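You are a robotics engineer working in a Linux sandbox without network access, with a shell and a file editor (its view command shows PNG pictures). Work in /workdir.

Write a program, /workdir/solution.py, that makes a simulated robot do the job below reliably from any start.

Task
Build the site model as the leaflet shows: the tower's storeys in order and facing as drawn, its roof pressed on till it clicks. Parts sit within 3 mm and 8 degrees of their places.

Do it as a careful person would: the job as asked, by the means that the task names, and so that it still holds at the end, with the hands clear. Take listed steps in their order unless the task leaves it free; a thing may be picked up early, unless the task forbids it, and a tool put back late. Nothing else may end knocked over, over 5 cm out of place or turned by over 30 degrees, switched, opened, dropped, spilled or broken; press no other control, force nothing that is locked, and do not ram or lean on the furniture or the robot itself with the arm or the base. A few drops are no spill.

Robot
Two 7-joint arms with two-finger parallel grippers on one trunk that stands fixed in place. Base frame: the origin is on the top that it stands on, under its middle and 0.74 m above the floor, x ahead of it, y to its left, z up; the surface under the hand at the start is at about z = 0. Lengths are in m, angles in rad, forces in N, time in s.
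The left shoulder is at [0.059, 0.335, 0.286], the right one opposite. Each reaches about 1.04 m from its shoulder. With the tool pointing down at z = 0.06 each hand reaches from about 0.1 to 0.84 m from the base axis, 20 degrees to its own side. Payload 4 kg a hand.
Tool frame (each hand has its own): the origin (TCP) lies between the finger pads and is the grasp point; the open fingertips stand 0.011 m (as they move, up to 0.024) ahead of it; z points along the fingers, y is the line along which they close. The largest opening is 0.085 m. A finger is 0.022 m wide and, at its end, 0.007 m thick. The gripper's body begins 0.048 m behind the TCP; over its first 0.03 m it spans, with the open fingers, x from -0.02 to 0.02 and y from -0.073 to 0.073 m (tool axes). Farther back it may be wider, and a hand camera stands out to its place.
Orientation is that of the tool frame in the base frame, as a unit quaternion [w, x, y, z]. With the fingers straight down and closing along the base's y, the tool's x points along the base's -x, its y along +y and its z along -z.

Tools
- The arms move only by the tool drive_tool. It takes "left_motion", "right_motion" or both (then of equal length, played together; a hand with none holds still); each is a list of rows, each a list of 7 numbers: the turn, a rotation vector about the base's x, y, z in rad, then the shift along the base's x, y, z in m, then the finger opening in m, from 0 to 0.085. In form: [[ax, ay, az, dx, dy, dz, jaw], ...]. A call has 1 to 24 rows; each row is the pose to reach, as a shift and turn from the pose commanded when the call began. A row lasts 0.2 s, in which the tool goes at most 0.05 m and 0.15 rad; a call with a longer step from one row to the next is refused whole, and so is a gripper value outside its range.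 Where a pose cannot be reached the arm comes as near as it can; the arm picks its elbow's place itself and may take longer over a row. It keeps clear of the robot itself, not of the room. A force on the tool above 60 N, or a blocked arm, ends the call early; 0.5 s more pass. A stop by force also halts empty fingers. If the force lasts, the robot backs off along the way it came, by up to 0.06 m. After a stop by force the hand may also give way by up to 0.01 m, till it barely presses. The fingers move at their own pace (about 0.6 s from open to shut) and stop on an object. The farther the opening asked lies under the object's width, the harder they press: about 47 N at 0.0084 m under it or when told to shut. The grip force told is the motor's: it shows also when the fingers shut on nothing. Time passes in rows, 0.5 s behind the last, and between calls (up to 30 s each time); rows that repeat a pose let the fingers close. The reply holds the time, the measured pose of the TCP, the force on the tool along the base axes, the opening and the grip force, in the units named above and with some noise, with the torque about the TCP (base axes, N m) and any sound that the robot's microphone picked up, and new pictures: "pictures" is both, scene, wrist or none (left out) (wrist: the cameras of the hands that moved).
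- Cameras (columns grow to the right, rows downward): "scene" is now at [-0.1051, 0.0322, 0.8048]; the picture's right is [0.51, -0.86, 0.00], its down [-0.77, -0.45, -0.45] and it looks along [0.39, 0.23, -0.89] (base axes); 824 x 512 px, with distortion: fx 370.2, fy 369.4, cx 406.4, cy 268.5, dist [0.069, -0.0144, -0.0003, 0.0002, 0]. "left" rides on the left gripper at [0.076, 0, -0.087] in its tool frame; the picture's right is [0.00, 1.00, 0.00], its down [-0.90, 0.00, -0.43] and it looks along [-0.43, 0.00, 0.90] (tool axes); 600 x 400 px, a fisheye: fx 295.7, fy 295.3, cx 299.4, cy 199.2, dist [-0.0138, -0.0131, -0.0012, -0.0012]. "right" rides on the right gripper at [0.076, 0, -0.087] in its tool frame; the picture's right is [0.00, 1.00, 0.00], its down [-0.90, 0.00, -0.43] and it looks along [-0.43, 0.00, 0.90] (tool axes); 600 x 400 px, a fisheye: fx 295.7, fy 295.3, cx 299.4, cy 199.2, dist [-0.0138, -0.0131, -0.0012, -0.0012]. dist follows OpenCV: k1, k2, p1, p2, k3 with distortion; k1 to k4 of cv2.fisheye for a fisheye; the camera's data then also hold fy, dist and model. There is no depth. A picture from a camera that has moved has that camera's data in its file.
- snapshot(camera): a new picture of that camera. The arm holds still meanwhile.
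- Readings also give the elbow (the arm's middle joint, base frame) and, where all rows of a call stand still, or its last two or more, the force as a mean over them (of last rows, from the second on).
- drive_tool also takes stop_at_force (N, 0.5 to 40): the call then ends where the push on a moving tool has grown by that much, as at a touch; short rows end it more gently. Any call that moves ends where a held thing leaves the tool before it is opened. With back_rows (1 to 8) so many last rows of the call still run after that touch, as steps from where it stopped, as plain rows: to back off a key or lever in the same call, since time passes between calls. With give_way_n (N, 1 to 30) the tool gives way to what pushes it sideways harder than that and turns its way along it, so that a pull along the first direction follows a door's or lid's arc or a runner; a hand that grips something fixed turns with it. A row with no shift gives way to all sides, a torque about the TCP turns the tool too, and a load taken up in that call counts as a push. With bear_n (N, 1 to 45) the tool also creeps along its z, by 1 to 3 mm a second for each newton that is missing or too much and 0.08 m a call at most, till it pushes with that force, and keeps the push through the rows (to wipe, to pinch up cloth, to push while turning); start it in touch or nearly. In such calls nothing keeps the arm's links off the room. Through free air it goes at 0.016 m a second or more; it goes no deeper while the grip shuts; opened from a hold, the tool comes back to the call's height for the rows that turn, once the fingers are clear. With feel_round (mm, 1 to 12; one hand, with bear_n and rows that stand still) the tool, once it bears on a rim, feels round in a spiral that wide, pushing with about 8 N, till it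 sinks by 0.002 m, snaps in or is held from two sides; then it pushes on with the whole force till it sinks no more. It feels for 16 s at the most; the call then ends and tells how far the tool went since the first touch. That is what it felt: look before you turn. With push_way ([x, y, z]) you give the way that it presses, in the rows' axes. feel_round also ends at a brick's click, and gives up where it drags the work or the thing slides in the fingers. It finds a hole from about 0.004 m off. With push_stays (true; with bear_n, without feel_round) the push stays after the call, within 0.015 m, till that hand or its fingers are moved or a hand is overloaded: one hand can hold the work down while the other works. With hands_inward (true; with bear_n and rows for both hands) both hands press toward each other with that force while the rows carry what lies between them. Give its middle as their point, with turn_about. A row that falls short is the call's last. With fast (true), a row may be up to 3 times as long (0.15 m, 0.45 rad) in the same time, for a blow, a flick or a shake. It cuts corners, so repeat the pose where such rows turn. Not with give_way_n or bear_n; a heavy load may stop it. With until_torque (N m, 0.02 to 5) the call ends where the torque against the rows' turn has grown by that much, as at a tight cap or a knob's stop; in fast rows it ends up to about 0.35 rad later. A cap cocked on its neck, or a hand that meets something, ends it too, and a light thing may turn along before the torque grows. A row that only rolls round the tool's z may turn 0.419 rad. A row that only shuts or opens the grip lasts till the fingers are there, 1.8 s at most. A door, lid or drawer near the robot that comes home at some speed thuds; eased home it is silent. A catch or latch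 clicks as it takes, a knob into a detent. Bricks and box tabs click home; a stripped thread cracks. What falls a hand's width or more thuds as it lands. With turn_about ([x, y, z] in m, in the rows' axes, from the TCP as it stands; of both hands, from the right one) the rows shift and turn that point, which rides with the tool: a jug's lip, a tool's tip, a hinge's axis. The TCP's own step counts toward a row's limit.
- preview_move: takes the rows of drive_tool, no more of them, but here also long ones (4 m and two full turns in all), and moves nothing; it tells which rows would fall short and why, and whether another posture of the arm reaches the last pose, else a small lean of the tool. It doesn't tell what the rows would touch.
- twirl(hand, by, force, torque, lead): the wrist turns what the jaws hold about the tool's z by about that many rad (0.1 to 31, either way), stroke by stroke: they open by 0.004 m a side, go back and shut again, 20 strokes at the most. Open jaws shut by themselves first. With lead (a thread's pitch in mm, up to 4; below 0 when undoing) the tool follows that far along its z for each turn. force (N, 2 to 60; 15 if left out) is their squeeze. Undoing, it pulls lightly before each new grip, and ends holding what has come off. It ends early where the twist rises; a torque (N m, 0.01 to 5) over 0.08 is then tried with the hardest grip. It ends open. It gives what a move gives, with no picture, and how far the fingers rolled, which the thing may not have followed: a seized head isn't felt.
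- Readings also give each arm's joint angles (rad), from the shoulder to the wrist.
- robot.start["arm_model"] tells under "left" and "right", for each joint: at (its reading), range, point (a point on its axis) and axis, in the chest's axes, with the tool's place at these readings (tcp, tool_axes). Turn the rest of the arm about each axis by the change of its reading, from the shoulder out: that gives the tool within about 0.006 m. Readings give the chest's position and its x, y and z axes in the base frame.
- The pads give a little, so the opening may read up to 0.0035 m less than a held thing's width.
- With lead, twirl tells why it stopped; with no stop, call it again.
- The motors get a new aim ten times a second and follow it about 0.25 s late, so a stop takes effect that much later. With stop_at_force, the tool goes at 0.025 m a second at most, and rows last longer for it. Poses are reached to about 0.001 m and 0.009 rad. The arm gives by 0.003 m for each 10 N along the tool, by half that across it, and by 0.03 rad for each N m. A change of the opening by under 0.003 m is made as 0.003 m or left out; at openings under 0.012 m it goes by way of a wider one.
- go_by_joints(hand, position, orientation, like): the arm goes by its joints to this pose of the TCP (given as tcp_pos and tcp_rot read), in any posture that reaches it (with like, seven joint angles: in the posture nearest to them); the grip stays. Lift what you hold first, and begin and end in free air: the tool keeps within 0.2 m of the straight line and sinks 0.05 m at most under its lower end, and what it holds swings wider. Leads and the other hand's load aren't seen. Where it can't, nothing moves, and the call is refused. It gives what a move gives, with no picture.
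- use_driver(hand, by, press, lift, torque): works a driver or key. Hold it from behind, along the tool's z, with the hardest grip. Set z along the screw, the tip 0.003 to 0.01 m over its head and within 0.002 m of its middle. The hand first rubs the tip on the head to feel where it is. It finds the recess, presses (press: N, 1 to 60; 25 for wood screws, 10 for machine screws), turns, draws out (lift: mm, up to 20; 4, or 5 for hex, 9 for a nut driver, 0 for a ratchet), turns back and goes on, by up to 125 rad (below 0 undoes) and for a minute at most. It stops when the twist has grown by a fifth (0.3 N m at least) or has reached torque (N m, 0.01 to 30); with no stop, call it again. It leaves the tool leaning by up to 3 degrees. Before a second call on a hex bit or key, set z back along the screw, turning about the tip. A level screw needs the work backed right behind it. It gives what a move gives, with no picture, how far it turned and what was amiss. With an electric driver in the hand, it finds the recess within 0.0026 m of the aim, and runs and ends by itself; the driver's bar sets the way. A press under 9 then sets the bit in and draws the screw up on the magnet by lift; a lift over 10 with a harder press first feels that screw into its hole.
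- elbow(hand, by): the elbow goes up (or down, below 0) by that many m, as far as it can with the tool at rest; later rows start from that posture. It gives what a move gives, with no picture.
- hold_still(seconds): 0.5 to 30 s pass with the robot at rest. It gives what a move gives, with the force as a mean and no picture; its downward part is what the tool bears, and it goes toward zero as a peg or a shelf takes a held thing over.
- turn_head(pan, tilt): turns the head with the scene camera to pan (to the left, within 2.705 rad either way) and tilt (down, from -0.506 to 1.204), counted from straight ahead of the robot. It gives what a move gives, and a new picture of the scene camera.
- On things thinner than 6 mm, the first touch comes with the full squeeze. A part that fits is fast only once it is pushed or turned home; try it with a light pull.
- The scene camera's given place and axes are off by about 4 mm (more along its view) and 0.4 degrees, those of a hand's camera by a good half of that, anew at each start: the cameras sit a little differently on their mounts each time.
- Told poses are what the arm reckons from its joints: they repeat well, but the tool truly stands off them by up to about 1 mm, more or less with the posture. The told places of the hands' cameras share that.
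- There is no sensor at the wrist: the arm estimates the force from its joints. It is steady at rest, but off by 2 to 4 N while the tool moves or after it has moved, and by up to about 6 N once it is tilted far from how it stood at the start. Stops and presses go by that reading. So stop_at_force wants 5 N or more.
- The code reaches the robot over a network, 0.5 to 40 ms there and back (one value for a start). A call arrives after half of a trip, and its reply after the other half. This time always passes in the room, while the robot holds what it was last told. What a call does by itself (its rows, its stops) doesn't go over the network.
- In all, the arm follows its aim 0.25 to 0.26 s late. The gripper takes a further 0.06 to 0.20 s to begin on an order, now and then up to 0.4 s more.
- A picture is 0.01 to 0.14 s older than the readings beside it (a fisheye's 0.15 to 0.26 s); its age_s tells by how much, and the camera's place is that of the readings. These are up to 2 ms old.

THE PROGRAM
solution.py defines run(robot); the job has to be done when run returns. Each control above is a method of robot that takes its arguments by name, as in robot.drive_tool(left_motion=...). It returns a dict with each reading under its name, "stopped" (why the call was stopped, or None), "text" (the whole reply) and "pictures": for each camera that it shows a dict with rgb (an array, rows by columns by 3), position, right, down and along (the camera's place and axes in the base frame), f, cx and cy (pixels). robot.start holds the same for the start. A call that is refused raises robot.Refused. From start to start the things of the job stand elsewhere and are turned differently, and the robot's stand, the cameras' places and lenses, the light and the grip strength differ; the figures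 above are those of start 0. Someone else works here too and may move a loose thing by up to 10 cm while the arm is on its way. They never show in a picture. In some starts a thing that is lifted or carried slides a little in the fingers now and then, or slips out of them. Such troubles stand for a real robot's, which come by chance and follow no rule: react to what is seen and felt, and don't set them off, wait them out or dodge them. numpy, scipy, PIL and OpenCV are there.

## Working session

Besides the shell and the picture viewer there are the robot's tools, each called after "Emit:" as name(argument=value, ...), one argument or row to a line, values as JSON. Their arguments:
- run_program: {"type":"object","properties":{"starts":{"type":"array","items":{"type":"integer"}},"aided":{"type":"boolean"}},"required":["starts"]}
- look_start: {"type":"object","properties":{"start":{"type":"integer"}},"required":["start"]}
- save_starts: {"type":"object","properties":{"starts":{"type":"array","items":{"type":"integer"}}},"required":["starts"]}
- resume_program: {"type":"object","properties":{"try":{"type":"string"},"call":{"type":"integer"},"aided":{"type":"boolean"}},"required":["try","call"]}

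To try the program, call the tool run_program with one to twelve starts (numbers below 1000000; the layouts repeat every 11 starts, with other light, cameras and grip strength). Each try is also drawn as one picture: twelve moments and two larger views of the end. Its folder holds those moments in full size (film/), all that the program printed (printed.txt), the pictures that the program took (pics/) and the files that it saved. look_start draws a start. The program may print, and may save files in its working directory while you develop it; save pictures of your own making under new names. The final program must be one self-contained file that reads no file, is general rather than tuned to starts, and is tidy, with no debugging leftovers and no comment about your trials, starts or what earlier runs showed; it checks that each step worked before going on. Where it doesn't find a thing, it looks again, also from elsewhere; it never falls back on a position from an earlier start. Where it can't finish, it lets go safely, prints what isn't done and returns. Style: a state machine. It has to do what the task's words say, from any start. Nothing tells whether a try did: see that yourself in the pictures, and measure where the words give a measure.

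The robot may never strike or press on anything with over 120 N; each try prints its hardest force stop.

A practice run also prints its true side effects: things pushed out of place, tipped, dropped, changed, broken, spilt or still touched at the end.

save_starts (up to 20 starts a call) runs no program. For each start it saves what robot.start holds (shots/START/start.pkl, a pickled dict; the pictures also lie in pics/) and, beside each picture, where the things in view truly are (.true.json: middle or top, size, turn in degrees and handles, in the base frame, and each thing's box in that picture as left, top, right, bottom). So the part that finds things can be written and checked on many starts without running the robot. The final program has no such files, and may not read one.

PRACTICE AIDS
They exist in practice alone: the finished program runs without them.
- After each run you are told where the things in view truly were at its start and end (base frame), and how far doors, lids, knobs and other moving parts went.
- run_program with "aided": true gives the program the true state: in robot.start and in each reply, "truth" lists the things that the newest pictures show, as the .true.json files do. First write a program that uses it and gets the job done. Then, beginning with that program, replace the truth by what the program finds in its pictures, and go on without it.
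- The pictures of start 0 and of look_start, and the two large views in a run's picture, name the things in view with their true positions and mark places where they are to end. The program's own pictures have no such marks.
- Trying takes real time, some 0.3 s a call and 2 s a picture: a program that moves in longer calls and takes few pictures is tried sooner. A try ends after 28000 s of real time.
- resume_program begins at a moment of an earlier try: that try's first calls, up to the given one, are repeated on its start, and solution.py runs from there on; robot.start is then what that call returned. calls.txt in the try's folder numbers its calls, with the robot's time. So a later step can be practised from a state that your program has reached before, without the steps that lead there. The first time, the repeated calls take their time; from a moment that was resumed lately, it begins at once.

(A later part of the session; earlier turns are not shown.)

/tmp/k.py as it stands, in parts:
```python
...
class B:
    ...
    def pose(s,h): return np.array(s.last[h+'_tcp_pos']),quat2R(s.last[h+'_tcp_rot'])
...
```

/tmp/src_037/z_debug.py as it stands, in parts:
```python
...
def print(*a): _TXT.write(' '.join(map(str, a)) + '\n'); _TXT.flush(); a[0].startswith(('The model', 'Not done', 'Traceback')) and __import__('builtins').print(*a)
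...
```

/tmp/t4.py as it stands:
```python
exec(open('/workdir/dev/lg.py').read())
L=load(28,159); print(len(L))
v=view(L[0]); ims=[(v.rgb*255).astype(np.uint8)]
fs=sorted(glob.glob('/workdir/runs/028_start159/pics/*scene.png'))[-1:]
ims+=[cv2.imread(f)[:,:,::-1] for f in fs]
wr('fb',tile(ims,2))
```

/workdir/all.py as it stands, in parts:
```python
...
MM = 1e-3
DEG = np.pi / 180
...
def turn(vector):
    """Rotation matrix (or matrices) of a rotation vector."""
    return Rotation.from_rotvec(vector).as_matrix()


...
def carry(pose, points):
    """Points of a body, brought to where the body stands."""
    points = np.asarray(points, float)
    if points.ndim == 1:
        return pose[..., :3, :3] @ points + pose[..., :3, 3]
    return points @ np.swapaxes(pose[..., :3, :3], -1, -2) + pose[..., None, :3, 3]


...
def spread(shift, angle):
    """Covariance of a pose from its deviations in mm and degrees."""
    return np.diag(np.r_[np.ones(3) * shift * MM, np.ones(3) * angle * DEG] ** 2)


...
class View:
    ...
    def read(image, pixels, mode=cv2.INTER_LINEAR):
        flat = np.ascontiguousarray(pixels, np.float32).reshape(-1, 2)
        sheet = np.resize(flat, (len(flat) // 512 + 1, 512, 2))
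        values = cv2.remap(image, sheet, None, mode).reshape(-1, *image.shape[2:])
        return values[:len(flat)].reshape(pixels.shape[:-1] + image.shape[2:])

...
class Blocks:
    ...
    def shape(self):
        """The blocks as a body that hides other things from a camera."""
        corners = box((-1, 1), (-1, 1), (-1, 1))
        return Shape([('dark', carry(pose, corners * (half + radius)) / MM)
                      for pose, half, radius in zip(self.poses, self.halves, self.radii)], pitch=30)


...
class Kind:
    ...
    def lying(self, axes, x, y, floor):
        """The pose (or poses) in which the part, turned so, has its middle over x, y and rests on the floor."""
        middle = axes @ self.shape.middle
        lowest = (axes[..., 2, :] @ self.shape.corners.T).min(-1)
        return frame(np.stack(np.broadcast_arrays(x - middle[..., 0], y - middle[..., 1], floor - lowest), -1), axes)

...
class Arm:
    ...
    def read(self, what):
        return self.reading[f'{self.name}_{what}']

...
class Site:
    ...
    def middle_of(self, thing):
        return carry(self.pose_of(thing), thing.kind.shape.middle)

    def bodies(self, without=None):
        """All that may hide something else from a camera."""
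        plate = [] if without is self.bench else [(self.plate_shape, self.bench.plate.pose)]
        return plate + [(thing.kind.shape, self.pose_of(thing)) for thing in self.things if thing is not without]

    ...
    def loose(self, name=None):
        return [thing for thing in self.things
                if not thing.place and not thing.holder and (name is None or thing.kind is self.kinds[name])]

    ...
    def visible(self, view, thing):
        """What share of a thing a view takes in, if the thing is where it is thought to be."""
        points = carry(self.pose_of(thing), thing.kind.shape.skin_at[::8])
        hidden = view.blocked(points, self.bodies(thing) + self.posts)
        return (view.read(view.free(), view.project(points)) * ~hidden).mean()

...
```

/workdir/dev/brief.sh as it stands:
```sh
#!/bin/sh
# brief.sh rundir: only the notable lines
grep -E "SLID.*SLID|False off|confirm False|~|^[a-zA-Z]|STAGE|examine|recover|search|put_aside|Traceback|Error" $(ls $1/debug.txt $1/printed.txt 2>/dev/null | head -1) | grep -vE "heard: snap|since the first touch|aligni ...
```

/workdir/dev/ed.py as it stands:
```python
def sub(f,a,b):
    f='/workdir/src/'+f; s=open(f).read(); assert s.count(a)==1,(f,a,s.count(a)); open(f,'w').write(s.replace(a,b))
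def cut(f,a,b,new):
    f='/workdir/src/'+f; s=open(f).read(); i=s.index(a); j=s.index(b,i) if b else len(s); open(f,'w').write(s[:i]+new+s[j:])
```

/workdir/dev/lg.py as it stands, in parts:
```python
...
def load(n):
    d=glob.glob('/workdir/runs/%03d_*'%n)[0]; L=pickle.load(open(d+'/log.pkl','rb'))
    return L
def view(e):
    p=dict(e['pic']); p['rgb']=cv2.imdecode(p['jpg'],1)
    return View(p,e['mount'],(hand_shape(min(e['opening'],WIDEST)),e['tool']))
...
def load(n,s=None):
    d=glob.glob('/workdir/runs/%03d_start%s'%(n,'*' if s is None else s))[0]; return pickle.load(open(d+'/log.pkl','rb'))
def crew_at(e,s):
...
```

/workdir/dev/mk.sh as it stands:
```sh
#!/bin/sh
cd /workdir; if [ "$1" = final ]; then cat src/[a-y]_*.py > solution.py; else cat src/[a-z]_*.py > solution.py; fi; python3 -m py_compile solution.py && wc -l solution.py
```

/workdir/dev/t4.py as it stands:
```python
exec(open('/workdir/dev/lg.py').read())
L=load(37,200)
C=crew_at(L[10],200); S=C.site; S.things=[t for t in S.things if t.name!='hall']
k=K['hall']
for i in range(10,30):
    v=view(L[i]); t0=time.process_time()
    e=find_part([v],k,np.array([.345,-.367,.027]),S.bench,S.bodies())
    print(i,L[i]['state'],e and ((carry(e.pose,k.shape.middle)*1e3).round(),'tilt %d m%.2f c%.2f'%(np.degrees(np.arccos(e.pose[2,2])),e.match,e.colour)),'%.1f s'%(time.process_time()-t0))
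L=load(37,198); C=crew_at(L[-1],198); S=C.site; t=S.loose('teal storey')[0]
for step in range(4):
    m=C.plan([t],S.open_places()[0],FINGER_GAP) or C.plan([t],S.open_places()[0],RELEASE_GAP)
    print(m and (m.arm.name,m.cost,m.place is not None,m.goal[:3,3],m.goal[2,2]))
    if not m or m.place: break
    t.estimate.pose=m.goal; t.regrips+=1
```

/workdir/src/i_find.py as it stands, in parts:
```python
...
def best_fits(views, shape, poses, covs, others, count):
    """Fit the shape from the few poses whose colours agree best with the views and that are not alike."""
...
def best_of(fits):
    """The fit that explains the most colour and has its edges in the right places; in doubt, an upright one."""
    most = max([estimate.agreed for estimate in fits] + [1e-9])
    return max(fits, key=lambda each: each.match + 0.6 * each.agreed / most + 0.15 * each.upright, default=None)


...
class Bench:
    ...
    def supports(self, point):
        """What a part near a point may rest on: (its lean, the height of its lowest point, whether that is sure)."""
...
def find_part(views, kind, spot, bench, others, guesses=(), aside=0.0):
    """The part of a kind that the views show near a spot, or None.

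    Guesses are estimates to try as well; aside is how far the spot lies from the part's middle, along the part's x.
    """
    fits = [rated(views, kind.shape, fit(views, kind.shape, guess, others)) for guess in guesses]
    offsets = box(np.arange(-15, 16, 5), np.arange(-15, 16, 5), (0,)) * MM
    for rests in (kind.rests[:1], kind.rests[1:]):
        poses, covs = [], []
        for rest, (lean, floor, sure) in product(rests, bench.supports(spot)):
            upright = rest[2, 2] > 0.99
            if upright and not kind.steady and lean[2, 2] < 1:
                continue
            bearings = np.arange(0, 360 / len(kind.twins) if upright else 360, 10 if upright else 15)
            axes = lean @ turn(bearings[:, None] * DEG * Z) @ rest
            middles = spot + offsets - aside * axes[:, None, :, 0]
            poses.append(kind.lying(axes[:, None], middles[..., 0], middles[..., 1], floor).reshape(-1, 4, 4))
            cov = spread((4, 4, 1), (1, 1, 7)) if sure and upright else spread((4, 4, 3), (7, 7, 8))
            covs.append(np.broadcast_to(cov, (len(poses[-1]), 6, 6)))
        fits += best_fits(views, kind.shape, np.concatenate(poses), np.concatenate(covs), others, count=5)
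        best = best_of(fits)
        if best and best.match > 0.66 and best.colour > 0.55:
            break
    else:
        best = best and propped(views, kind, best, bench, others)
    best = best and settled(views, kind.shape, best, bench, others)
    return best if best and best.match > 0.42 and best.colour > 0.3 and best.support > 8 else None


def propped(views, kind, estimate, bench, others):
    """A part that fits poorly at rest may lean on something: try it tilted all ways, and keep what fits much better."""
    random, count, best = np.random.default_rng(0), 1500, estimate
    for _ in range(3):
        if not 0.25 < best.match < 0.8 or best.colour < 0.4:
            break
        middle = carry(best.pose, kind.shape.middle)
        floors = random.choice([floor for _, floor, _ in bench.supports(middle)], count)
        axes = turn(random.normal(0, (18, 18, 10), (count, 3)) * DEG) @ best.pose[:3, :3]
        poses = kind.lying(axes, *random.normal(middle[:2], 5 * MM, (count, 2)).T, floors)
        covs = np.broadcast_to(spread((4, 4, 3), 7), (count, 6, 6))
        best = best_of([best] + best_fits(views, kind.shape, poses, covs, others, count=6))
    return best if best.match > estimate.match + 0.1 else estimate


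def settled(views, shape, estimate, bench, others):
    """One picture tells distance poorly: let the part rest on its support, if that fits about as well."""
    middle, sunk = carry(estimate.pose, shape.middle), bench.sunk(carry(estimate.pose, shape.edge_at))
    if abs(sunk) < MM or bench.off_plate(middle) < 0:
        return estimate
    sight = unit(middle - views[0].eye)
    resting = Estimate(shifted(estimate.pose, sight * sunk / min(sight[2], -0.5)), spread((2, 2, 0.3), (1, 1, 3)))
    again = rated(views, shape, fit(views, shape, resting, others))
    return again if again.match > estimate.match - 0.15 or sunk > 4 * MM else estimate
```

```bash
cd /workdir && python3 - <<'E'
exec(open('dev/ed.py').read())
sub('i_find.py','''        best = best and propped(views, kind, best, bench, others)
''','''        starts = [best_of([each for each in fits if each.upright == upright]) for upright in (True, False)]
        leaning = best_of([propped(views, kind, start, bench, others) for start in starts if start])
        best = leaning if best and leaning.match > best.match + 0.1 else best
''')
cut('i_find.py','def propped(','def settled(','''def propped(views, kind, best, bench, others):
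    """A part that fits poorly at rest may lean on something: the best fit after trying it tilted all ways."""
    random, count = np.random.default_rng(0), 1200
    for least in (0.25, 0.4, 0.5):
        if not least < best.match < 0.8 or best.colour < 0.4:
            break
        middle = carry(best.pose, kind.shape.middle)
        floors = random.choice([floor for _, floor, _ in bench.supports(middle)], count)
        axes = turn(random.normal(0, (18, 18, 10), (count, 3)) * DEG) @ best.pose[:3, :3]
        poses = kind.lying(axes, *random.normal(middle[:2], 5 * MM, (count, 2)).T, floors)
        covs = np.broadcast_to(spread((4, 4, 3), 7), (count, 6, 6))
        best = best_of([best] + best_fits(views, kind.shape, poses, covs, others, count=6))
    return best


''')
E
python3 dev/t4.py | head -20
cat > dev/reg.py <<'E'
# single-view find_part against truth, with and without propped()
exec(open('/workdir/dev/lg.py').read())
N={'orange storey block':'orange storey','white storey block':'white storey','teal storey block':'teal storey','blue storey block':'blue storey','market hall':'hall','planetarium dome':'dome','foot bridge':'bridge','model tree':'tree','tower roof':'roof'}
_pr=propped; used=[0]
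def on(*a): used[0]+=1; return _pr(*a)
def off(v,k,b,*a): return b
rnd=np.random.default_rng(int(sys.argv[1])); T=time.time(); n=0; same=0
dirs=sorted(glob.glob('/workdir/runs/03[47]_start*')+glob.glob('/workdir/runs/027_start*'))[int(sys.argv[1])::2]
for d in dirs:
    L=pickle.load(open(d+'/log.pkl','rb')); s=int(d.split('start')[1])
    idx=[i for i,e in enumerate(L) if e['state'] in('reach','recover','examine','search','verify') and e['truth']]
    for i in rnd.permutation(idx)[:14]:
        e=L[i]; C=crew_at(e,s); S=C.site; v=view(e)
        for t in S.loose():
            m=S.middle_of(t)
            tr=[x for x in e['truth'] if N.get(x['name'])==t.name and np.linalg.norm(np.array(x['centre'])-m)<.03]
            if not tr or np.linalg.norm(v.eye-m)>.3 or S.visible(v,t)<.8: continue
            c=np.array(tr[0]['centre']); out=[]; used[0]=0; n+=1
            for propped in (on,off):
                r=find_part([v],t.kind,c,S.bench,S.bodies(t))
                out.append(r and (round(np.linalg.norm(carry(r.pose,t.kind.shape.middle)-c)*1e3,1),int(np.degrees(np.arccos(np.clip(r.pose[2,2],-1,1)))-tr[0]['tilt']),round(r.match,2)))
                if not used[0]: break
            if used[0] and out[0]!=out[1]: print(d[-12:],i,e['state'],t.name,'true tilt',tr[0]['tilt'],'old',out[1],'new',out[0],flush=True)
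            else: same+=1
    if time.time()-T>450: break
print(n,'cases',same,'unchanged')
E
(OMP_NUM_THREADS=1 python3 dev/reg.py 0 > /tmp/s0.txt 2>&1 &  OMP_NUM_THREADS=1 python3 dev/reg.py 1 > /tmp/s1.txt 2>&1; wait); cat /tmp/s0.txt /tmp/s1.txt | sed 's/np.float64//g; s/(\([0-9.]*\))/\1/g'
```

```text
10 recover (array([ 342., -369.,   39.]), 'tilt 23 m0.91 c0.91') 2.1 s
11 reach (array([ 339., -365.,   31.]), 'tilt 165 m0.55 c0.89') 2.0 s
12 search (array([ 342., -369.,   38.]), 'tilt 22 m0.95 c0.92') 2.2 s
13 reach (array([ 347., -370.,   37.]), 'tilt 19 m0.93 c0.95') 2.1 s
14 reach (array([ 345., -372.,   37.]), 'tilt 19 m0.85 c0.92') 2.0 s
15 reach (array([ 344., -371.,   38.]), 'tilt 21 m0.81 c0.93') 2.4 s
16 reach (array([ 343., -369.,   38.]), 'tilt 20 m0.80 c0.92') 3.0 s
17 examine (array([ 342., -367.,   38.]), 'tilt 23 m0.87 c0.85') 2.3 s
18 examine (array([ 342., -368.,   37.]), 'tilt 22 m0.85 c0.82') 2.1 s
19 search (array([ 343., -369.,   38.]), 'tilt 22 m0.95 c0.91') 2.1 s
20 reach (array([ 342., -369.,   37.]), 'tilt 19 m0.52 c0.94') 2.9 s
21 examine (array([ 343., -369.,   38.]), 'tilt 21 m0.90 c0.91') 2.3 s
22 examine (array([ 342., -368.,   37.]), 'tilt 22 m0.80 c0.82') 2.5 s
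23 search (array([ 343., -369.,   38.]), 'tilt 23 m0.94 c0.89') 2.2 s
24 reach (array([ 341., -368.,   37.]), 'tilt 19 m0.82 c0.93') 2.3 s
25 search (array([ 342., -369.,   38.]), 'tilt 22 m0.90 c0.91') 2.2 s
26 reach (array([ 342., -368.,   38.]), 'tilt 20 m0.81 c0.98') 3.1 s
27 reach (array([ 344., -369.,   38.]), 'tilt 22 m0.73 c0.65') 2.8 s
28 search (array([ 343., -369.,   37.]), 'tilt 22 m0.91 c0.90') 2.2 s
29 reach (array([ 342., -369.,   39.]), 'tilt 23 m0.78 c0.74') 2.8 s
027_start157 86 reach teal storey true tilt 152 old None new (1.3, 0, 0.93)
034_start191 55 reach tree true tilt 90 old (14.7, -2, 0.5) new (10.5, -23, 0.67)
037_start200 38 recover hall true tilt 23 old (9.5, 103, 0.47) new (0.2, -1, 0.88)
037_start200 22 examine hall true tilt 23 old (9.8, 120, 0.46) new (1.4, 0, 0.8)
037_start200 27 reach hall true tilt 23 old None new (1.6, 0, 0.73)
037_start200 41 examine hall true tilt 23 old None new (2.4, 0, 0.92)
037_start200 36 reach hall true tilt 23 old (11.6, -22, 0.48) new (1.3, 0, 0.69)
037_start200 26 reach hall true tilt 23 old (11.7, -22, 0.44) new (0.5, -2, 0.79)
037_start200 33 recover hall true tilt 23 old None new (0.5, 0, 0.92)
037_start200 17 examine hall true tilt 23 old (11.3, -22, 0.44) new (2.0, 0, 0.87)
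219 cases 209 unchanged
198 cases 198 unchanged
```

```bash
cd /workdir; sed -n '/^def find_part/,$p' src/i_find.py; sh dev/mk.sh && python3 dev/lint.py; awk '$2>60 && $2<72' runs/037_start200/calls.txt | tr '\n' ';'; echo; awk '$2>394 && $2<409' runs/037_start198/calls.txt | tr '\n' ';'
```

```text
def find_part(views, kind, spot, bench, others, guesses=(), aside=0.0):
    """The part of a kind that the views show near a spot, or None.

    Guesses are estimates to try as well; aside is how far the spot lies from the part's middle, along the part's x.
    """
    fits = [rated(views, kind.shape, fit(views, kind.shape, guess, others)) for guess in guesses]
    offsets = box(np.arange(-15, 16, 5), np.arange(-15, 16, 5), (0,)) * MM
    for rests in (kind.rests[:1], kind.rests[1:]):
        poses, covs = [], []
        for rest, (lean, floor, sure) in product(rests, bench.supports(spot)):
            upright = rest[2, 2] > 0.99
            if upright and not kind.steady and lean[2, 2] < 1:
                continue
            bearings = np.arange(0, 360 / len(kind.twins) if upright else 360, 10 if upright else 15)
            axes = lean @ turn(bearings[:, None] * DEG * Z) @ rest
            middles = spot + offsets - aside * axes[:, None, :, 0]
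            poses.append(kind.lying(axes[:, None], middles[..., 0], middles[..., 1], floor).reshape(-1, 4, 4))
            cov = spread((4, 4, 1), (1, 1, 7)) if sure and upright else spread((4, 4, 3), (7, 7, 8))
            covs.append(np.broadcast_to(cov, (len(poses[-1]), 6, 6)))
        fits += best_fits(views, kind.shape, np.concatenate(poses), np.concatenate(covs), others, count=5)
        best = best_of(fits)
        if best and best.match > 0.66 and best.colour > 0.55:
            break
    else:
        starts = [best_of([each for each in fits if each.upright == upright]) for upright in (True, False)]
        leaning = best_of([propped(views, kind, start, bench, others) for start in starts if start])
        best = leaning if best and leaning.match > best.match + 0.1 else best
    best = best and settled(views, kind.shape, best, bench, others)
    return best if best and best.match > 0.42 and best.colour > 0.3 and best.support > 8 else None


def propped(views, kind, best, bench, others):
    """A part that fits poorly at rest may lean on something: the best fit after trying it tilted all ways."""
    random, count = np.random.default_rng(0), 1200
    for least in (0.25, 0.4, 0.5):
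        if not least < best.match < 0.8 or best.colour < 0.4:
            break
        middle = carry(best.pose, kind.shape.middle)
        floors = random.choice([floor for _, floor, _ in bench.supports(middle)], count)
        axes = turn(random.normal(0, (18, 18, 10), (count, 3)) * DEG) @ best.pose[:3, :3]
        poses = kind.lying(axes, *random.normal(middle[:2], 5 * MM, (count, 2)).T, floors)
        covs = np.broadcast_to(spread((4, 4, 3), 7), (count, 6, 6))
        best = best_of([best] + best_fits(views, kind.shape, poses, covs, others, count=6))
    return best


def settled(views, shape, estimate, bench, others):
    """One picture tells distance poorly: let the part rest on its support, if that fits about as well."""
    middle, sunk = carry(estimate.pose, shape.middle), bench.sunk(carry(estimate.pose, shape.edge_at))
    if abs(sunk) < MM or bench.off_plate(middle) < 0:
        return estimate
    sight = unit(middle - views[0].eye)
    resting = Estimate(shifted(estimate.pose, sight * sunk / min(sight[2], -0.5)), spread((2, 2, 0.3), (1, 1, 3)))
    again = rated(views, shape, fit(views, shape, resting, others))
    return again if again.match > estimate.match - 0.15 or sunk > 4 * MM else estimate
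2373 solution.py
never read: ['_']
no docstring: ['bridge_shape', 'plate_shape', 'storey', 'passable']
l_crew.py 244 121 """Poses of a thing on a free spot that lies well for both a
30 61.5 s drive_tool;31 64.1 s drive_tool;32 65.4 s drive_tool;33 66.5 s drive_tool;34 68.2 s drive_tool;35 70.9 s drive_tool;36 70.9 s snapshot;
227 395.2 s drive_tool;228 396.5 s drive_tool;229 397.6 s drive_tool;230 399.3 s drive_tool;231 400.2 s elbow;232 402.4 s drive_tool;233 404.6 s drive_tool;234 404.6 s snapshot;235 408.1 s drive_tool;236 408.1 s snapshot;
```

```bash
cd /workdir && sed -n 225,300p src/l_crew.py && cat dev/mk.sh && diff -r /tmp/src_037 src
```

```text
        raise Trouble('there is no way to press the roof')

    def regrips(self, thing, gap, puts):
        """For each arm the best move that sets a thing down on a free spot, from where it can be taken better."""
        kind, tips = thing.kind, (90, 110) if thing.estimate.pose[2, 2] < -0.85 else (28, 90)
        stages = self.stages(thing, () if thing.estimate.upright else tips)
        upward = stages[:, 2, 2]
        onward = np.select([upward > 0.85, stages[:, 2, :3] @ thing.estimate.pose[2, :3] < 0.95], [30.0, 40.0], 60.0)
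        for arm, put in puts.items():
            costs = stage_costs(self.room(arm, thing), kind, stages, put, FINGER_GAP)
            onward = np.minimum(onward, costs.min(1) + self.SWITCH * (arm is not self.arm))
        onward += 4 * (upward < 0.99)
        for arm in self.arms:
            pick, twins = self.picks(arm, thing, gap)
            total = stage_costs(self.room(arm, thing), kind, stages, pick, RELEASE_GAP) + onward[:, None]
            stage, k = np.unravel_index(np.argmin(total), total.shape)
            yield Move(thing, arm, k, twins[k], gap, None, stages[stage], total[stage, k] + 1.5 + thing.regrips)

    def stages(self, thing, tips):
        """Poses of a thing on a free spot that lies well for both arms: upright, tipped by these degrees, or as it lies.

        Let go on an edge, it settles on the nearest face.
        """
        bench, kind = self.site.bench, thing.kind
        points = carry(bench.board, box(np.arange(-185, 126, 10), np.arange(-400, 401, 10), (0,)) * MM)
        beyond = bench.off_board(points).max(1)
        points[beyond > 0, 2] = bench.table
        points = points[np.abs(beyond) > 0.75 * kind.shape.radius + 5 * MM]
        room, probes = self.room(self.arm, thing), Blocks.rod(points + 0.02 * Z, points + 0.02 * Z, 0)
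        free = np.minimum(probes.gaps(room.small[2:], 0.11), probes.gaps(room.large, 0.2) - 0.06)
        reach = np.linalg.norm(points[:, None, :2] - [arm.chain.foot[:2] for arm in self.arms], axis=2)
        spot = points[np.argmax(free - 0.3 * np.abs(reach.min(1) - 0.36) - 0.5 * np.maximum(reach.max(1) - 0.68, 0))]
        bearings = turn(np.arange(0, 360, 15)[:, None] * DEG * Z)
        rests = [turn(tip * DEG * axis) for tip in tips if kind.steady or tip > 45 for axis in (X, -X, Y, -Y)]
        if not (thing.holder or thing.estimate.upright):
            rests.append(thing.estimate.pose[:3, :3])
        return np.concatenate([kind.lying(bearings @ rest, *spot) for rest in (np.eye(3), *rests)])
#!/bin/sh
cd /workdir; if [ "$1" = final ]; then cat src/[a-y]_*.py > solution.py; else cat src/[a-z]_*.py > solution.py; fi; python3 -m py_compile solution.py && wc -l solution.py
diff -r /tmp/src_037/i_find.py src/i_find.py
178a179,182
>     else:
>         starts = [best_of([each for each in fits if each.upright == upright]) for upright in (True, False)]
>         leaning = best_of([propped(views, kind, start, bench, others) for start in starts if start])
>         best = leaning if best and leaning.match > best.match + 0.1 else best
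180a185,199
> 
> 
> def propped(views, kind, best, bench, others):
>     """A part that fits poorly at rest may lean on something: the best fit after trying it tilted all ways."""
>     random, count = np.random.default_rng(0), 1200
>     for least in (0.25, 0.4, 0.5):
>         if not least < best.match < 0.8 or best.colour < 0.4:
>             break
>         middle = carry(best.pose, kind.shape.middle)
>         floors = random.choice([floor for _, floor, _ in bench.supports(middle)], count)
>         axes = turn(random.normal(0, (18, 18, 10), (count, 3)) * DEG) @ best.pose[:3, :3]
>         poses = kind.lying(axes, *random.normal(middle[:2], 5 * MM, (count, 2)).T, floors)
>         covs = np.broadcast_to(spread((4, 4, 3), 7), (count, 6, 6))
>         best = best_of([best] + best_fits(views, kind.shape, poses, covs, others, count=6))
>     return best
diff -r /tmp/src_037/l_crew.py src/l_crew.py
232c232
<         onward = np.where(upward > 0.85, 30.0, 40.0)
---
>         onward = np.select([upward > 0.85, stages[:, 2, :3] @ thing.estimate.pose[2, :3] < 0.95], [30.0, 40.0], 60.0)
244c244
<         """Poses of a thing on a free, level spot that lies well for both arms: upright, and tipped by these degrees.
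---
>         """Poses of a thing on a free spot that lies well for both arms: upright, tipped by these degrees, or as it lies.
258a259,260
>         if not (thing.holder or thing.estimate.upright):
>             rests.append(thing.estimate.pose[:3, :3])
```

```bash
cd /workdir && python3 - <<'E'
exec(open('dev/ed.py').read())
sub('src/l_crew.py','"""Poses of a thing on a free spot that lies well for both arms: upright, tipped by these degrees, or as it lies.','"""Poses of a thing on a free spot that suits both arms: upright, tipped by these degrees, or as it lies.')
E
sed -n 244p src/l_crew.py; sh dev/mk.sh; python3 dev/lint.py; grep -n "_SLIPS\|_BLIND" src/z_debug.py; sed -n 30,42p runs/037_start200/calls.txt | cut -c1-200
```

```text
        """Poses of a thing on a free spot that lies well for both arms: upright, tipped by these degrees, or as it lies.
2373 solution.py
never read: ['_']
no docstring: ['bridge_shape', 'plate_shape', 'storey', 'passable']
l_crew.py 244 121 """Poses of a thing on a free spot that lies well for both a
92:_SLIPS = 0.2
93:_BLIND = False
98:    if self.held and b._state == 'carry_over' and step == 0.03 and _rnd.random() < _SLIPS and _dropped.get(len(b.site.open_places()), 0) < 1:
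113:            global _SLIPS
114:            _SLIPS = 0; print('resumed', str(list(robot.start)))
116:        if _BLIND:
30 61.5 s drive_tool
31 64.1 s drive_tool
32 65.4 s drive_tool
33 66.5 s drive_tool
34 68.2 s drive_tool
35 70.9 s drive_tool
36 70.9 s snapshot
37 72.8 s elbow
38 75.5 s drive_tool
39 78.0 s drive_tool
40 78.0 s snapshot
41 82.5 s drive_tool
42 83.3 s elbowTraceback (most recent call last):
  File "<stdin>", line 2, in <module>
  File "<string>", line 2, in sub
FileNotFoundError: [Errno 2] No such file or directory: '/workdir/src/src/l_crew.py'
```

```bash
cd /workdir && python3 - <<'E'
exec(open('dev/ed.py').read())
sub('l_crew.py','"""Poses of a thing on a free spot that lies well for both arms: upright, tipped by these degrees, or as it lies.','"""Poses of a thing on a free spot that suits both arms: upright, tipped by these degrees, or as it lies.')
E
sed -n 244p src/l_crew.py; sh dev/mk.sh; python3 dev/lint.py; ls runs | tail -5
```

```text
        """Poses of a thing on a free spot that suits both arms: upright, tipped by these degrees, or as it lies.
2373 solution.py
never read: ['_']
no docstring: ['bridge_shape', 'plate_shape', 'storey', 'passable']
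037_start204
037_start205
037_start206
037_start207
037_start208
```

Emit:
resume_program(
  try="runs/037_start200",
  call=36,
  aided=true,
)

```text
start 200: the program ran to its end; ended at 691 s after 358 calls; force stops 0; side effects: none; picture: runs/038_start200/film.png
truly, at the start (base frame, m): orange storey block middle [0.329, -0.168, 0.019], turned -90.0 degrees; white storey block middle [0.23, -0.145, 0.019], turned -47.0 degrees; teal storey block middle [0.01, -0.168, 0.011], turned 127.0 degrees; white storey block middle [0.406, -0.159, 0.017], turned 71.0 degrees; blue storey block middle [0.374, -0.035, 0.019], turned -90.0 degrees; market hall middle [0.376, -0.316, 0.027], turned 3.0 degrees; planetarium dome middle [0.356, -0.636, 0.029], turned -162.0 degrees; foot bridge middle [0.387, -0.392, 0.017], turned 28.0 degrees; model tree middle [0.062, -0.494, 0.024], turned 102.0 degrees; model tree middle [0.17, -0.589, 0.032], turned 141.0 degrees; model tree middle [-0.02, -0.429, 0.024], turned 134.0 degrees; tower roof middle [0.183, -0.002, 0.021], turned -94.0 degrees; control board leaflet middle [0.572, -0.125, 0.133], turned -90.0 degrees; site model leaflet middle [0.559, -0.599, 0.133], turned -86.0 degrees; site plate middle [0.236, -0.35, 0.077], turned -90.0 degrees; model kit board middle [0.273, -0.35, 0.009], turned -90.0 degrees
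truly, at the end (base frame, m): orange storey block middle [0.258, -0.293, 0.04], turned -90.0 degrees; white storey block middle [0.258, -0.304, 0.106], turned -90.0 degrees; teal storey block middle [0.258, -0.283, 0.084], turned 90.0 degrees; white storey block middle [0.258, -0.304, 0.062], turned -90.0 degrees; blue storey block middle [0.258, -0.283, 0.128], turned 90.0 degrees; market hall middle [0.282, -0.416, 0.048], turned 90.0 degrees; planetarium dome middle [0.192, -0.435, 0.05], turned 90.0 degrees; foot bridge middle [0.191, -0.355, 0.048], turned 90.0 degrees; model tree middle [0.18, -0.292, 0.053], turned -77.0 degrees; model tree middle [0.18, -0.25, 0.053], turned -76.0 degrees; model tree middle [0.23, -0.39, 0.053], turned -118.0 degrees; tower roof middle [0.258, -0.293, 0.157], turned -90.0 degrees; drop off tray middle [0.458, 0.27, 0.03], turned -90.0 degrees
Not done: bridge
```

```bash
cd /workdir && sh dev/brief.sh runs/038_start200 200 | tail -120
```

```text
resumed ['stopped', 'text', 'time', 'left_tcp_pos', 'left_tcp_rot', 'left_contact_force', 'left_torque', 'left_opening', 'left_grip_force', 'left_joint angles', 'left_elbow', 'right_tcp_pos', 'right_t
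[171.5] examine (cpu 1.3) pink [ 386. -392.   16.] up 1.00 m0.92
[180.8] choose (cpu 0.6) >>> pink right cost 13.6 w18 tilt 7 STAGE [ 0.28 -0.06  0.01] at [ 386. -392.   16.] up 1.00
      ~ heard: thud / stopped in row 10 (right hand): the held thing left the tool; the commanded pose is now the measured one
carry_over: the part slipped out of the fingers
[193.5] recover (cpu 0.8) lacking []
    SLID inhand [ 1.48 -0.68  1.99 -0.01 -0.74 -0.  ] m0.77 SLID
      ~ heard: thud / stopped in row 7 (left hand): the held thing left the tool; the commanded pose is now the measured one
carry_over: the part slipped out of the fingers
[493.2] recover (cpu 1.2) lacking []
    #82 in place pink: False off [-0.13 -0.57  0.23 -0.23 -0.3  -0.88] m0.44 s29
    #82 in place pink: False off [-0.13 -0.56  0.23 -0.23 -0.3  -0.87] m0.44 s29
    #82 in place pink: False off [-0.13 -0.56  0.23 -0.22 -0.3  -0.85] m0.44 s29
the pink part is not at its place
[604.2] examine (cpu 0.0) pink [ 187. -354.   41.] up 0.16 m0.65
nudge: there is no way to take the bridge
[604.2] recover (cpu 0.8) lacking []
[618.0] examine (cpu 0.0) pink [ 187. -354.   41.] up 0.16 m0.65
nudge: there is no way to take the bridge
[618.0] recover (cpu 0.5) lacking []
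[626.9] examine (cpu 0.0) pink [ 187. -354.   41.] up 0.16 m0.65
nudge: there is no way to take the bridge
[626.9] recover (cpu 1.2) lacking []
[634.6] examine (cpu 0.0) pink [ 187. -354.   41.] up 0.16 m0.65
nudge: there is no way to take the bridge
[634.6] recover (cpu 0.4) lacking []
[641.3] examine (cpu 0.0) pink [ 187. -354.   41.] up 0.16 m0.65
nudge: there is no way to take the bridge
[641.3] recover (cpu 0.4) lacking []
[648.5] examine (cpu 0.0) pink [ 187. -354.   41.] up 0.16 m0.65
nudge: there is no way to take the bridge
[648.5] recover (cpu 0.4) lacking []
[655.7] examine (cpu 0.0) pink [ 187. -354.   41.] up 0.16 m0.65
nudge: there is no way to take the bridge
[655.7] recover (cpu 0.4) lacking []
[662.4] examine (cpu 0.0) pink [ 187. -354.   41.] up 0.16 m0.65
nudge: there is no way to take the bridge
[662.4] recover (cpu 0.4) lacking []
[669.3] examine (cpu 0.0) pink [ 187. -354.   41.] up 0.16 m0.65
nudge: there is no way to take the bridge
[669.3] recover (cpu 0.5) lacking []
[676.2] examine (cpu 0.0) pink [ 187. -354.   41.] up 0.16 m0.65
nudge: there is no way to take the bridge
[676.2] recover (cpu 0.4) lacking []
Not done: bridge
```

```bash
cd /workdir && cat src/m_build.py
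```

```text
# ------------------------------------------------------------------ the job

def way_out(tool):
    """The way up along which open fingers pass the sides of what they straddle."""
    return unit(Z - tool[:3, 1] * tool[2, 1])


class Builder:
    """The state machine. Each state is a method that returns the next one; None ends the job.

    find_bench > survey > choose > reach > grip > carry_over > align > insert > release > verify > choose
    and at last press > inspect > retreat > report.
    search looks for a lost part, examine at one that lies oddly, and nudge frees one that lies wedged.
    set_down ends a carry to a free spot, from where the part can be taken better.
    recover and put_aside follow any trouble; give_up ends the job after too many attempts at one step.
    """

    MOST_ATTEMPTS = 30  # at one step
    LAG = 1.2 * MM  # of a part's foot behind the tool, while it is dragged over a rim

    def __init__(self, robot):
        self.robot, self.crew = robot, Crew(robot)
        self.site = self.crew.site
        self.move = self.aim = self.seat = self.origin = None
        self.attempts = self.blocks = self.most_built = self.presses = 0
        self.clicked = False

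    @property
    def arm(self):
        return self.crew.arm

    def run(self):
        """Go from state to state. Whatever fails in one, a state follows that gets the hand clear."""
        state, endings = self.find_bench, {self.give_up: self.retreat, self.retreat: self.report, self.report: None}
        while state:
            try:
                state = state()
            except Exception as trouble:
                print(f'{state.__name__}: {trouble}')
                if self.aim is not None and not isinstance(trouble, Slipped):
                    self.arm.shunned.append(self.aim)
                self.attempts, self.aim = self.attempts + 1, None
                state = endings.get(state, self.recover)
            limit = self.MOST_ATTEMPTS + 4 * (state == self.recover)
            if state in (self.choose, self.recover) and self.attempts > limit:
                state = self.give_up

    def outlooks(self):
        """Views in which to seek the plate: those of the start, then from the parked hands, then of the turned head."""
        crew, pictures = self.crew, self.robot.start['pictures']
        yield [View(pictures['scene'])] + [arm.view(pictures[arm.name]) for arm in crew.arms]
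        for arm in crew.arms:
            arm.rise(0.3 - arm.tool[2, 3])
        hindered = [arm for arm in crew.arms if not crew.travel(arm, crew.parking(arm))]
        for arm in hindered:
            crew.travel(arm, crew.parking(arm))
        yield [arm.look() for arm in crew.arms]
        for pan in (0.7, -0.7, 0.0):
            yield [View(self.robot.turn_head(pan=pan, tilt=1.1)['pictures']['scene'])]

    def travel(self, goal, jaw=None):
        if not self.crew.travel(self.arm, goal, jaw):
            raise Trouble(f'the {self.arm.name} arm has no clear way')

    def target(self, held, plate=None):
        """The tool pose that takes the part, which lies at held in the tool frame, to its goal."""
        move = self.move
        goal = (plate or self.site.bench.plate).pose @ move.goal if move.place else move.goal
        return goal @ inverse(held)

    def height(self):
        """How far the held part is above its seat."""
        return self.arm.tool[2, 3] - self.seat[2, 3]

    def held_pose(self, view):
        """Where the part lies in the tool frame now."""
        if not self.arm.holds(self.move.width):
            raise Slipped('the part is no longer between the fingers')
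        return inverse(self.arm.tool) @ self.site.sight_held(self.move.thing, view).pose

    def veered(self, held):
        """Whether the hand has to come at the seat in another way than planned, for which there must be room."""
        move, change = self.move, difference(self.seat, self.aim)
        if np.linalg.norm(change[:3]) < 6 * MM and np.linalg.norm(change[3:]) < 5 * DEG:
            return False
        cost = holding_costs(self.crew.room(self.arm), (self.seat @ held)[None], inverse(held)[None],
                             np.array([move.width]), RELEASE_GAP, max(HOVER, move.entry + 0.02))
        self.attempts += 1
        if not np.isfinite(cost).all() or self.attempts > self.MOST_ATTEMPTS:
            raise Trouble('the part cannot be put down as it is held now')
        return True

    def sits(self, thing, views):
        """Whether a built-in thing is seen at its place, in these views or else from two other sides."""
        for bearing in (1.0, -1.0, None):
            if any(self.site.in_place(thing, view) for view in views):
                return True
            if bearing:
                views = self.crew.look_at(self.site.middle_of(thing), 0.24, bearing, 0.4) or views
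        self.site.unbuild(thing, views[0])
        print(f'the {thing.kind.colour} part is not at its place')
        return False

    # -- states

    def find_bench(self):
        """Find the plate, and with it the bench."""
        for views in self.outlooks():
            plate = best_of(list(filter(None, [find_plate([view], self.site.plate_shape) for view in views])))
            if plate:
                self.site.bench = Bench(Estimate(levelled(plate.pose, PLATE_TOP), plate.cov))
                return self.survey
        self.attempts += 10
        raise Trouble('the plate is not in sight')

    def survey(self):
        """Look over the bench with the nearer arm: board, leaflets and parts."""
        crew, site, bench = self.crew, self.site, self.site.bench
        views = crew.use(min(crew.arms, key=lambda arm: np.linalg.norm(bench.board[:3, 3] - arm.chain.foot)))
        bench.board = Bench(bench.plate).board
        side = np.sign((carry(self.arm.tool, 0.2 * X) - bench.board[:3, 3])[1]) or 1
        for x, y in ((-0.2, 0.22), (0.03, 0.28), (0.06, 0), (0.03, -0.28), (-0.2, -0.22)):
            views += crew.look_at(carry(bench.board, (x, side * y, 0)), 0.33)
        bench.measure(views, site.bodies())
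        site.hunt(views)
        return self.choose

    def choose(self):
        """Plan the move for the leaflet's next step."""
        crew, site, self.aim = self.crew, self.site, None
        steps, built = site.open_places(), sum(bool(thing.place) for thing in site.things)
        if built > self.most_built:
            self.most_built, self.attempts = built, 0
            for arm in crew.arms:
                arm.shunned = []
        self.attempts += 1
        if not steps:
            return self.inspect if self.clicked or self.presses >= 3 else self.press
        things = site.loose(steps[0][0].kind)
        if not things:
            return self.search
        move = crew.plan(things, steps[0], FINGER_GAP)
        if not (move and move.thing.estimate.upright) and not all(thing.examined for thing in things):
            return self.examine
        self.move = move or crew.plan(things, steps[0], RELEASE_GAP) or crew.clearing(things, steps[0])
        return self.reach if self.move else self.nudge

    def examine(self):
        """The parts that are needed next seem toppled or out of grasp: look at each from two sides."""
        crew, site = self.crew, self.site
        for thing in site.loose(site.open_places()[0][0].kind):
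            middle, thing.examined = site.middle_of(thing), True
            views = crew.look_at(middle, 0.2, -0.8, 0.45) + crew.look_at(middle, 0.2, 0.8, 0.45)
            views = [view for view in views if site.visible(view, thing) > 0.5]
            if views and not site.sight(thing, views):
                site.hunt(views)
        return self.choose

    def nudge(self):
        """No move serves the part that is needed next: if it lies wedged, push it gently out into the open."""
        name, nudges = self.site.open_places()[0][0].kind, []
        for thing in self.site.loose(name):
            thing.examined = False
            nudges += self.crew.nudges(thing)
        if not nudges:
            raise Trouble(f'there is no way to take the {name}')
        _, arm, start, end = min(nudges, key=lambda each: each[0])
        self.crew.use(arm)
        self.aim = start
        self.travel(shifted(start, Z * HOVER), SHUT)
        if arm.feel(start, 8) and arm.feel(start, 8) or arm.feel(end, 6) and arm.feel(end, 6):
            raise Trouble(f'the {name} cannot be pushed that way')
        return self.recover

    def search(self):
        """Look for the part that is needed next, all over the bench."""
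        site = self.site
        name = site.open_places()[0][0].kind
        for x, y in ((0, 0), (0, 0.27), (-0.22, 0.25), (-0.22, -0.25), (0, -0.27), (0.1, -0.4), (0.1, 0.4), (-0.15, 0)):
            for view in self.crew.look_at(carry(site.bench.board, (x, y, 0)), 0.3):
                site.sight_plate(view)
                site.review(view)
            if site.loose(name):
                return self.choose
        self.attempts += 6
        self.crew.use(self.crew.other(self.arm))
        raise Trouble(f'the {name} is not to be found')

    def reach(self):
        """Hover over the part and look at it closely; plan anew if it is not as it was thought to be."""
        move, site = self.move, self.site
        self.crew.use(move.arm)
        self.aim = move.pick
        self.travel(shifted(self.aim, way_out(self.aim) * HOVER), opened(move.width, move.gap))
        view = self.arm.look()
        site.sight_plate(view)
        there = site.sight(move.thing, [view])
        site.review(view, move.thing)
        if not there:
            print(f'the {move.kind.colour} part is not where it was')
            self.arm.shunned.append(self.aim)
            return self.choose
        change = difference(move.pick, self.aim)
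        hand = hand_blocks(move.width)[:3] + hand_blocks(self.arm.jaw)
        room_left = self.crew.room(self.arm, move.thing).check(move.pick[None], hand)[2][0]
        if np.linalg.norm(change[:3]) > 8 * MM or np.linalg.norm(change[3:]) > 12 * DEG or room_left < 0.5 * MM:
            return self.choose
        return self.grip

    def grip(self):
        """Go down around the part, close the fingers and lift it."""
        move, thing, arm = self.move, self.move.thing, self.arm
        arm.go(shifted(move.pick, way_out(move.pick) * (HOVER - 0.008)))
        if arm.feel(move.pick, 10) and arm.feel(move.pick, 10) and arm.off(move.pick) > 3 * MM:
            raise Trouble('the fingers met something on their way down')
        if not self.site.confirm(thing, arm.look()):
            raise Trouble('the part is not between the fingers')
        seen = Estimate(thing.estimate.pose @ move.twin, thing.estimate.cov).moved(inverse(arm.tool))
        arm.set_jaw(max(move.width - SQUEEZE, move.width / 2))
        if not arm.holds(move.width):
            raise Trouble('the fingers did not close on the part')
        lift, seat = 0.035, self.site.seat_under(thing, thing.estimate.pose)
        if seat:
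            lift = max(lift, PLATE_TOP + seat.pose[2, 3] + seat.entry + 0.018 - thing.estimate.pose[2, 3])
        squared = nudged(inverse(move.grip), difference(seen.pose, inverse(move.grip)) * (1, 0, 1, 0, 1, 0))
        thing.estimate = Estimate(squared, seen.cov + spread((0.4, 1, 0.4), (0.6, 0.4, 0.6)))
        thing.holder, thing.gripped, thing.views, arm.held, arm.snapped = arm, squared, [], thing, False
        self.origin, self.blocks = self.site.pose_of(thing), 0
        arm.go(shifted(arm.tool, Z * lift), 0.012)
        return self.carry_over

    def carry_over(self):
        """Take the part to just above its goal."""
        move = self.move
        self.aim = self.target(move.thing.estimate.pose)
        self.travel(shifted(self.aim, Z * (0.018 + move.entry)))
        return self.align if move.place else self.set_down

    def set_down(self):
        """Stand the part on its free spot."""
        arm = self.arm
        held = self.held_pose(arm.look())
        self.seat = self.target(held)
        if self.veered(held):
            return self.carry_over
        arm.go(shifted(self.seat, Z * 0.008))
        while arm.feel(shifted(self.seat, -Z * 0.004), 6, 0.002) and self.height() > 3 * MM and self.blocks < 3:
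            self.blocks += 1
        self.move.thing.regrips += 1
        return self.release

    def align(self):
        """Bring the part over its seat, by pictures that show both."""
        arm, move = self.arm, self.move
        for height in (5 * MM, 3 * MM, 3 * MM):
            view = arm.look()
            held, plate = self.held_pose(view), self.site.sight_plate(view)
            if plate is None:
                raise Trouble('the plate is not in sight')
            self.seat = self.target(held, plate)
            if self.veered(held):
                return self.carry_over
            goal = shifted(self.seat, Z * (move.entry + height))
            change = difference(goal, arm.tool)
            arm.go(goal, 0.01)
            if np.linalg.norm(change[:2]) < 1.2 * MM and np.linalg.norm(change[3:]) < DEG and abs(change[2]) < 4 * MM:
                break
        return self.insert

    def insert(self):
        """Lower the part into its seat. If it catches on the rim, aim anew; from the second time, feel round first."""
        arm, place = self.arm, self.move.place
        for force in (6, 8):
            if self.height() > place.inside:
                arm.feel(shifted(self.seat, Z * max(place.entry - 12 * MM, -3 * MM)), force, 0.002)
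        if self.height() > place.inside and self.blocks:
            arm.play([arm.tool], bear_n=8, feel_round=min(1 + self.blocks, 4), push_way=[0, 0, -1])
            astray = (arm.tool - self.seat)[:3, 3] * (1, 1, 0)
            if self.height() < place.inside:
                self.seat = shifted(self.seat, unit(astray) * max(np.linalg.norm(astray) - self.LAG, 0))
                arm.feel(shifted(self.seat, Z * self.height()), 8)
        if self.height() > place.inside:
            self.blocks += 1
            arm.rise(place.entry + 4 * MM - self.height())
            if self.blocks > 4:
                raise Trouble('the part does not go into its seat')
            return self.align
        for force in (8, 12, 16):
            if self.height() > place.proud + 1.5 * MM:
                arm.feel(shifted(self.seat, -Z * 4 * MM), force)
        return self.release

    def release(self):
        """Let go of the part, and rise clear of it."""
        move, arm = self.move, self.arm
        arm.set_jaw(opened(move.width, RELEASE_GAP))
        move.thing.estimate = move.thing.estimate.loosened(spread(1, 2)).moved(arm.tool)
        move.thing.holder, move.thing.place, arm.held, self.aim = None, move.place, None, None
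        if move.place and move.place.proud:
            self.clicked, self.presses = arm.snapped, 0
        arm.go(shifted(arm.tool, Z * max(0.045, move.entry + 0.012)), 0.012)
        return self.verify

    def verify(self):
        """See whether the part stayed as it was put."""
        thing, views = self.move.thing, [self.arm.look()]
        if thing.place:
            self.sits(thing, views)
        else:
            self.site.sight(thing, views)
        return self.choose

    def press(self):
        """Set the fingertips on the roof and press till it clicks."""
        site = self.site
        roof = next(thing for thing in site.things if thing.place.proud)
        arm, tool = self.crew.pressing(roof)
        self.crew.use(arm)
        self.aim = site.pose_of(roof) @ tool
        self.travel(shifted(self.aim, Z * 0.03), STRADDLE)
        site.sight_plate(arm.look())
        self.seat, arm.snapped = site.pose_of(roof) @ tool, False
        arm.go(shifted(self.seat, Z * 0.024))
        for force in (8, 10):
            if self.height() > roof.place.inside:
                arm.feel(shifted(self.seat, -Z * 2 * MM), force, 0.003)
        for force in (18, 27, 36, 45):
            if not arm.snapped and self.height() < roof.place.inside:
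                arm.play([arm.tool] * 10, bear_n=force, push_way=[0, 0, -1])
        self.clicked, self.presses, self.aim = arm.snapped, self.presses + 1, None
        arm.rise(HOVER + 0.015)
        self.sits(roof, [arm.look()])
        return self.choose

    def inspect(self):
        """A last look at all that could have been knocked from its place."""
        views = self.crew.look_at(self.site.bench.plate.pose[:3, 3], 0.32) or [self.arm.look()]
        exposed = [thing for thing in self.site.things if 'storey' not in thing.place.kind]
        return self.retreat if all(self.sits(thing, views) for thing in exposed) else self.choose

    def recover(self):
        """After any trouble: get the hand clear, and see how things lie now."""
        arm, site = self.arm, self.site
        if site.bench is None or arm is None or not arm.calibrated and not site.things:
            return self.find_bench
        if arm.held and arm.holds(self.move.width):
            return self.put_aside
        spot = arm.tool[:3, 3] * (1, 1, 0)
        if arm.held:
            site.things.remove(arm.held)
            arm.held = None
        if self.move and arm.jaw < opened(self.move.width, RELEASE_GAP):
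            arm.set_jaw(opened(self.move.width, RELEASE_GAP))
        arm.rise(HOVER)
        for view in self.crew.look_at(spot, 0.26) or [arm.look()]:
            site.sight_plate(view)
            site.review(view)
        return self.choose

    def put_aside(self):
        """Set the held part down on a free spot, or else back where it was, to take it anew."""
        arm, move = self.arm, self.move
        if move.place and self.seat is not None and np.linalg.norm((arm.tool - self.seat)[:2, 3]) < 0.01:
            arm.rise(move.entry + 0.018 - self.height())
        stages, grip = self.crew.stages(move.thing, (28, 90)), inverse(move.thing.estimate.pose)
        costs = holding_costs(self.crew.room(arm), stages, grip[None], np.array([move.width]), RELEASE_GAP)[:, 0]
        best = np.argsort(costs + 8 * np.sqrt(np.abs(1 - stages[:, 2, 2])))[:3]
        for goal in (*stages[best[np.isfinite(costs[best])]], self.origin):
            if self.crew.route(arm, shifted(goal @ grip, Z * 0.018), arm.jaw):
                move.place, move.goal, self.blocks = None, goal, 0
                return self.carry_over
        return self.give_up

    def give_up(self):
        """Lower what is held till it rests, and let go."""
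        arm = self.arm
        if arm and arm.held:
            arm.feel(shifted(arm.tool, -Z * arm.tool[2, 3]), 6)
            arm.set_jaw(opened(self.move.width, RELEASE_GAP))
            self.site.things.remove(arm.held)
            arm.held = None
            arm.rise(HOVER)
        return self.retreat

    def retreat(self):
        """Take the hand clear of the work."""
        if self.arm:
            self.crew.park(self.arm)
        return self.report

    def report(self):
        """Tell how the job stands."""
        missing = [place.kind for step in self.site.open_places() for place in step]
        if missing:
            print('Not done: ' + ', '.join(missing))
        else:
            print('The model is built.' if self.clicked else 'Not done: the roof is on, but it did not click.')


def run(robot):
    Builder(robot).run()
```

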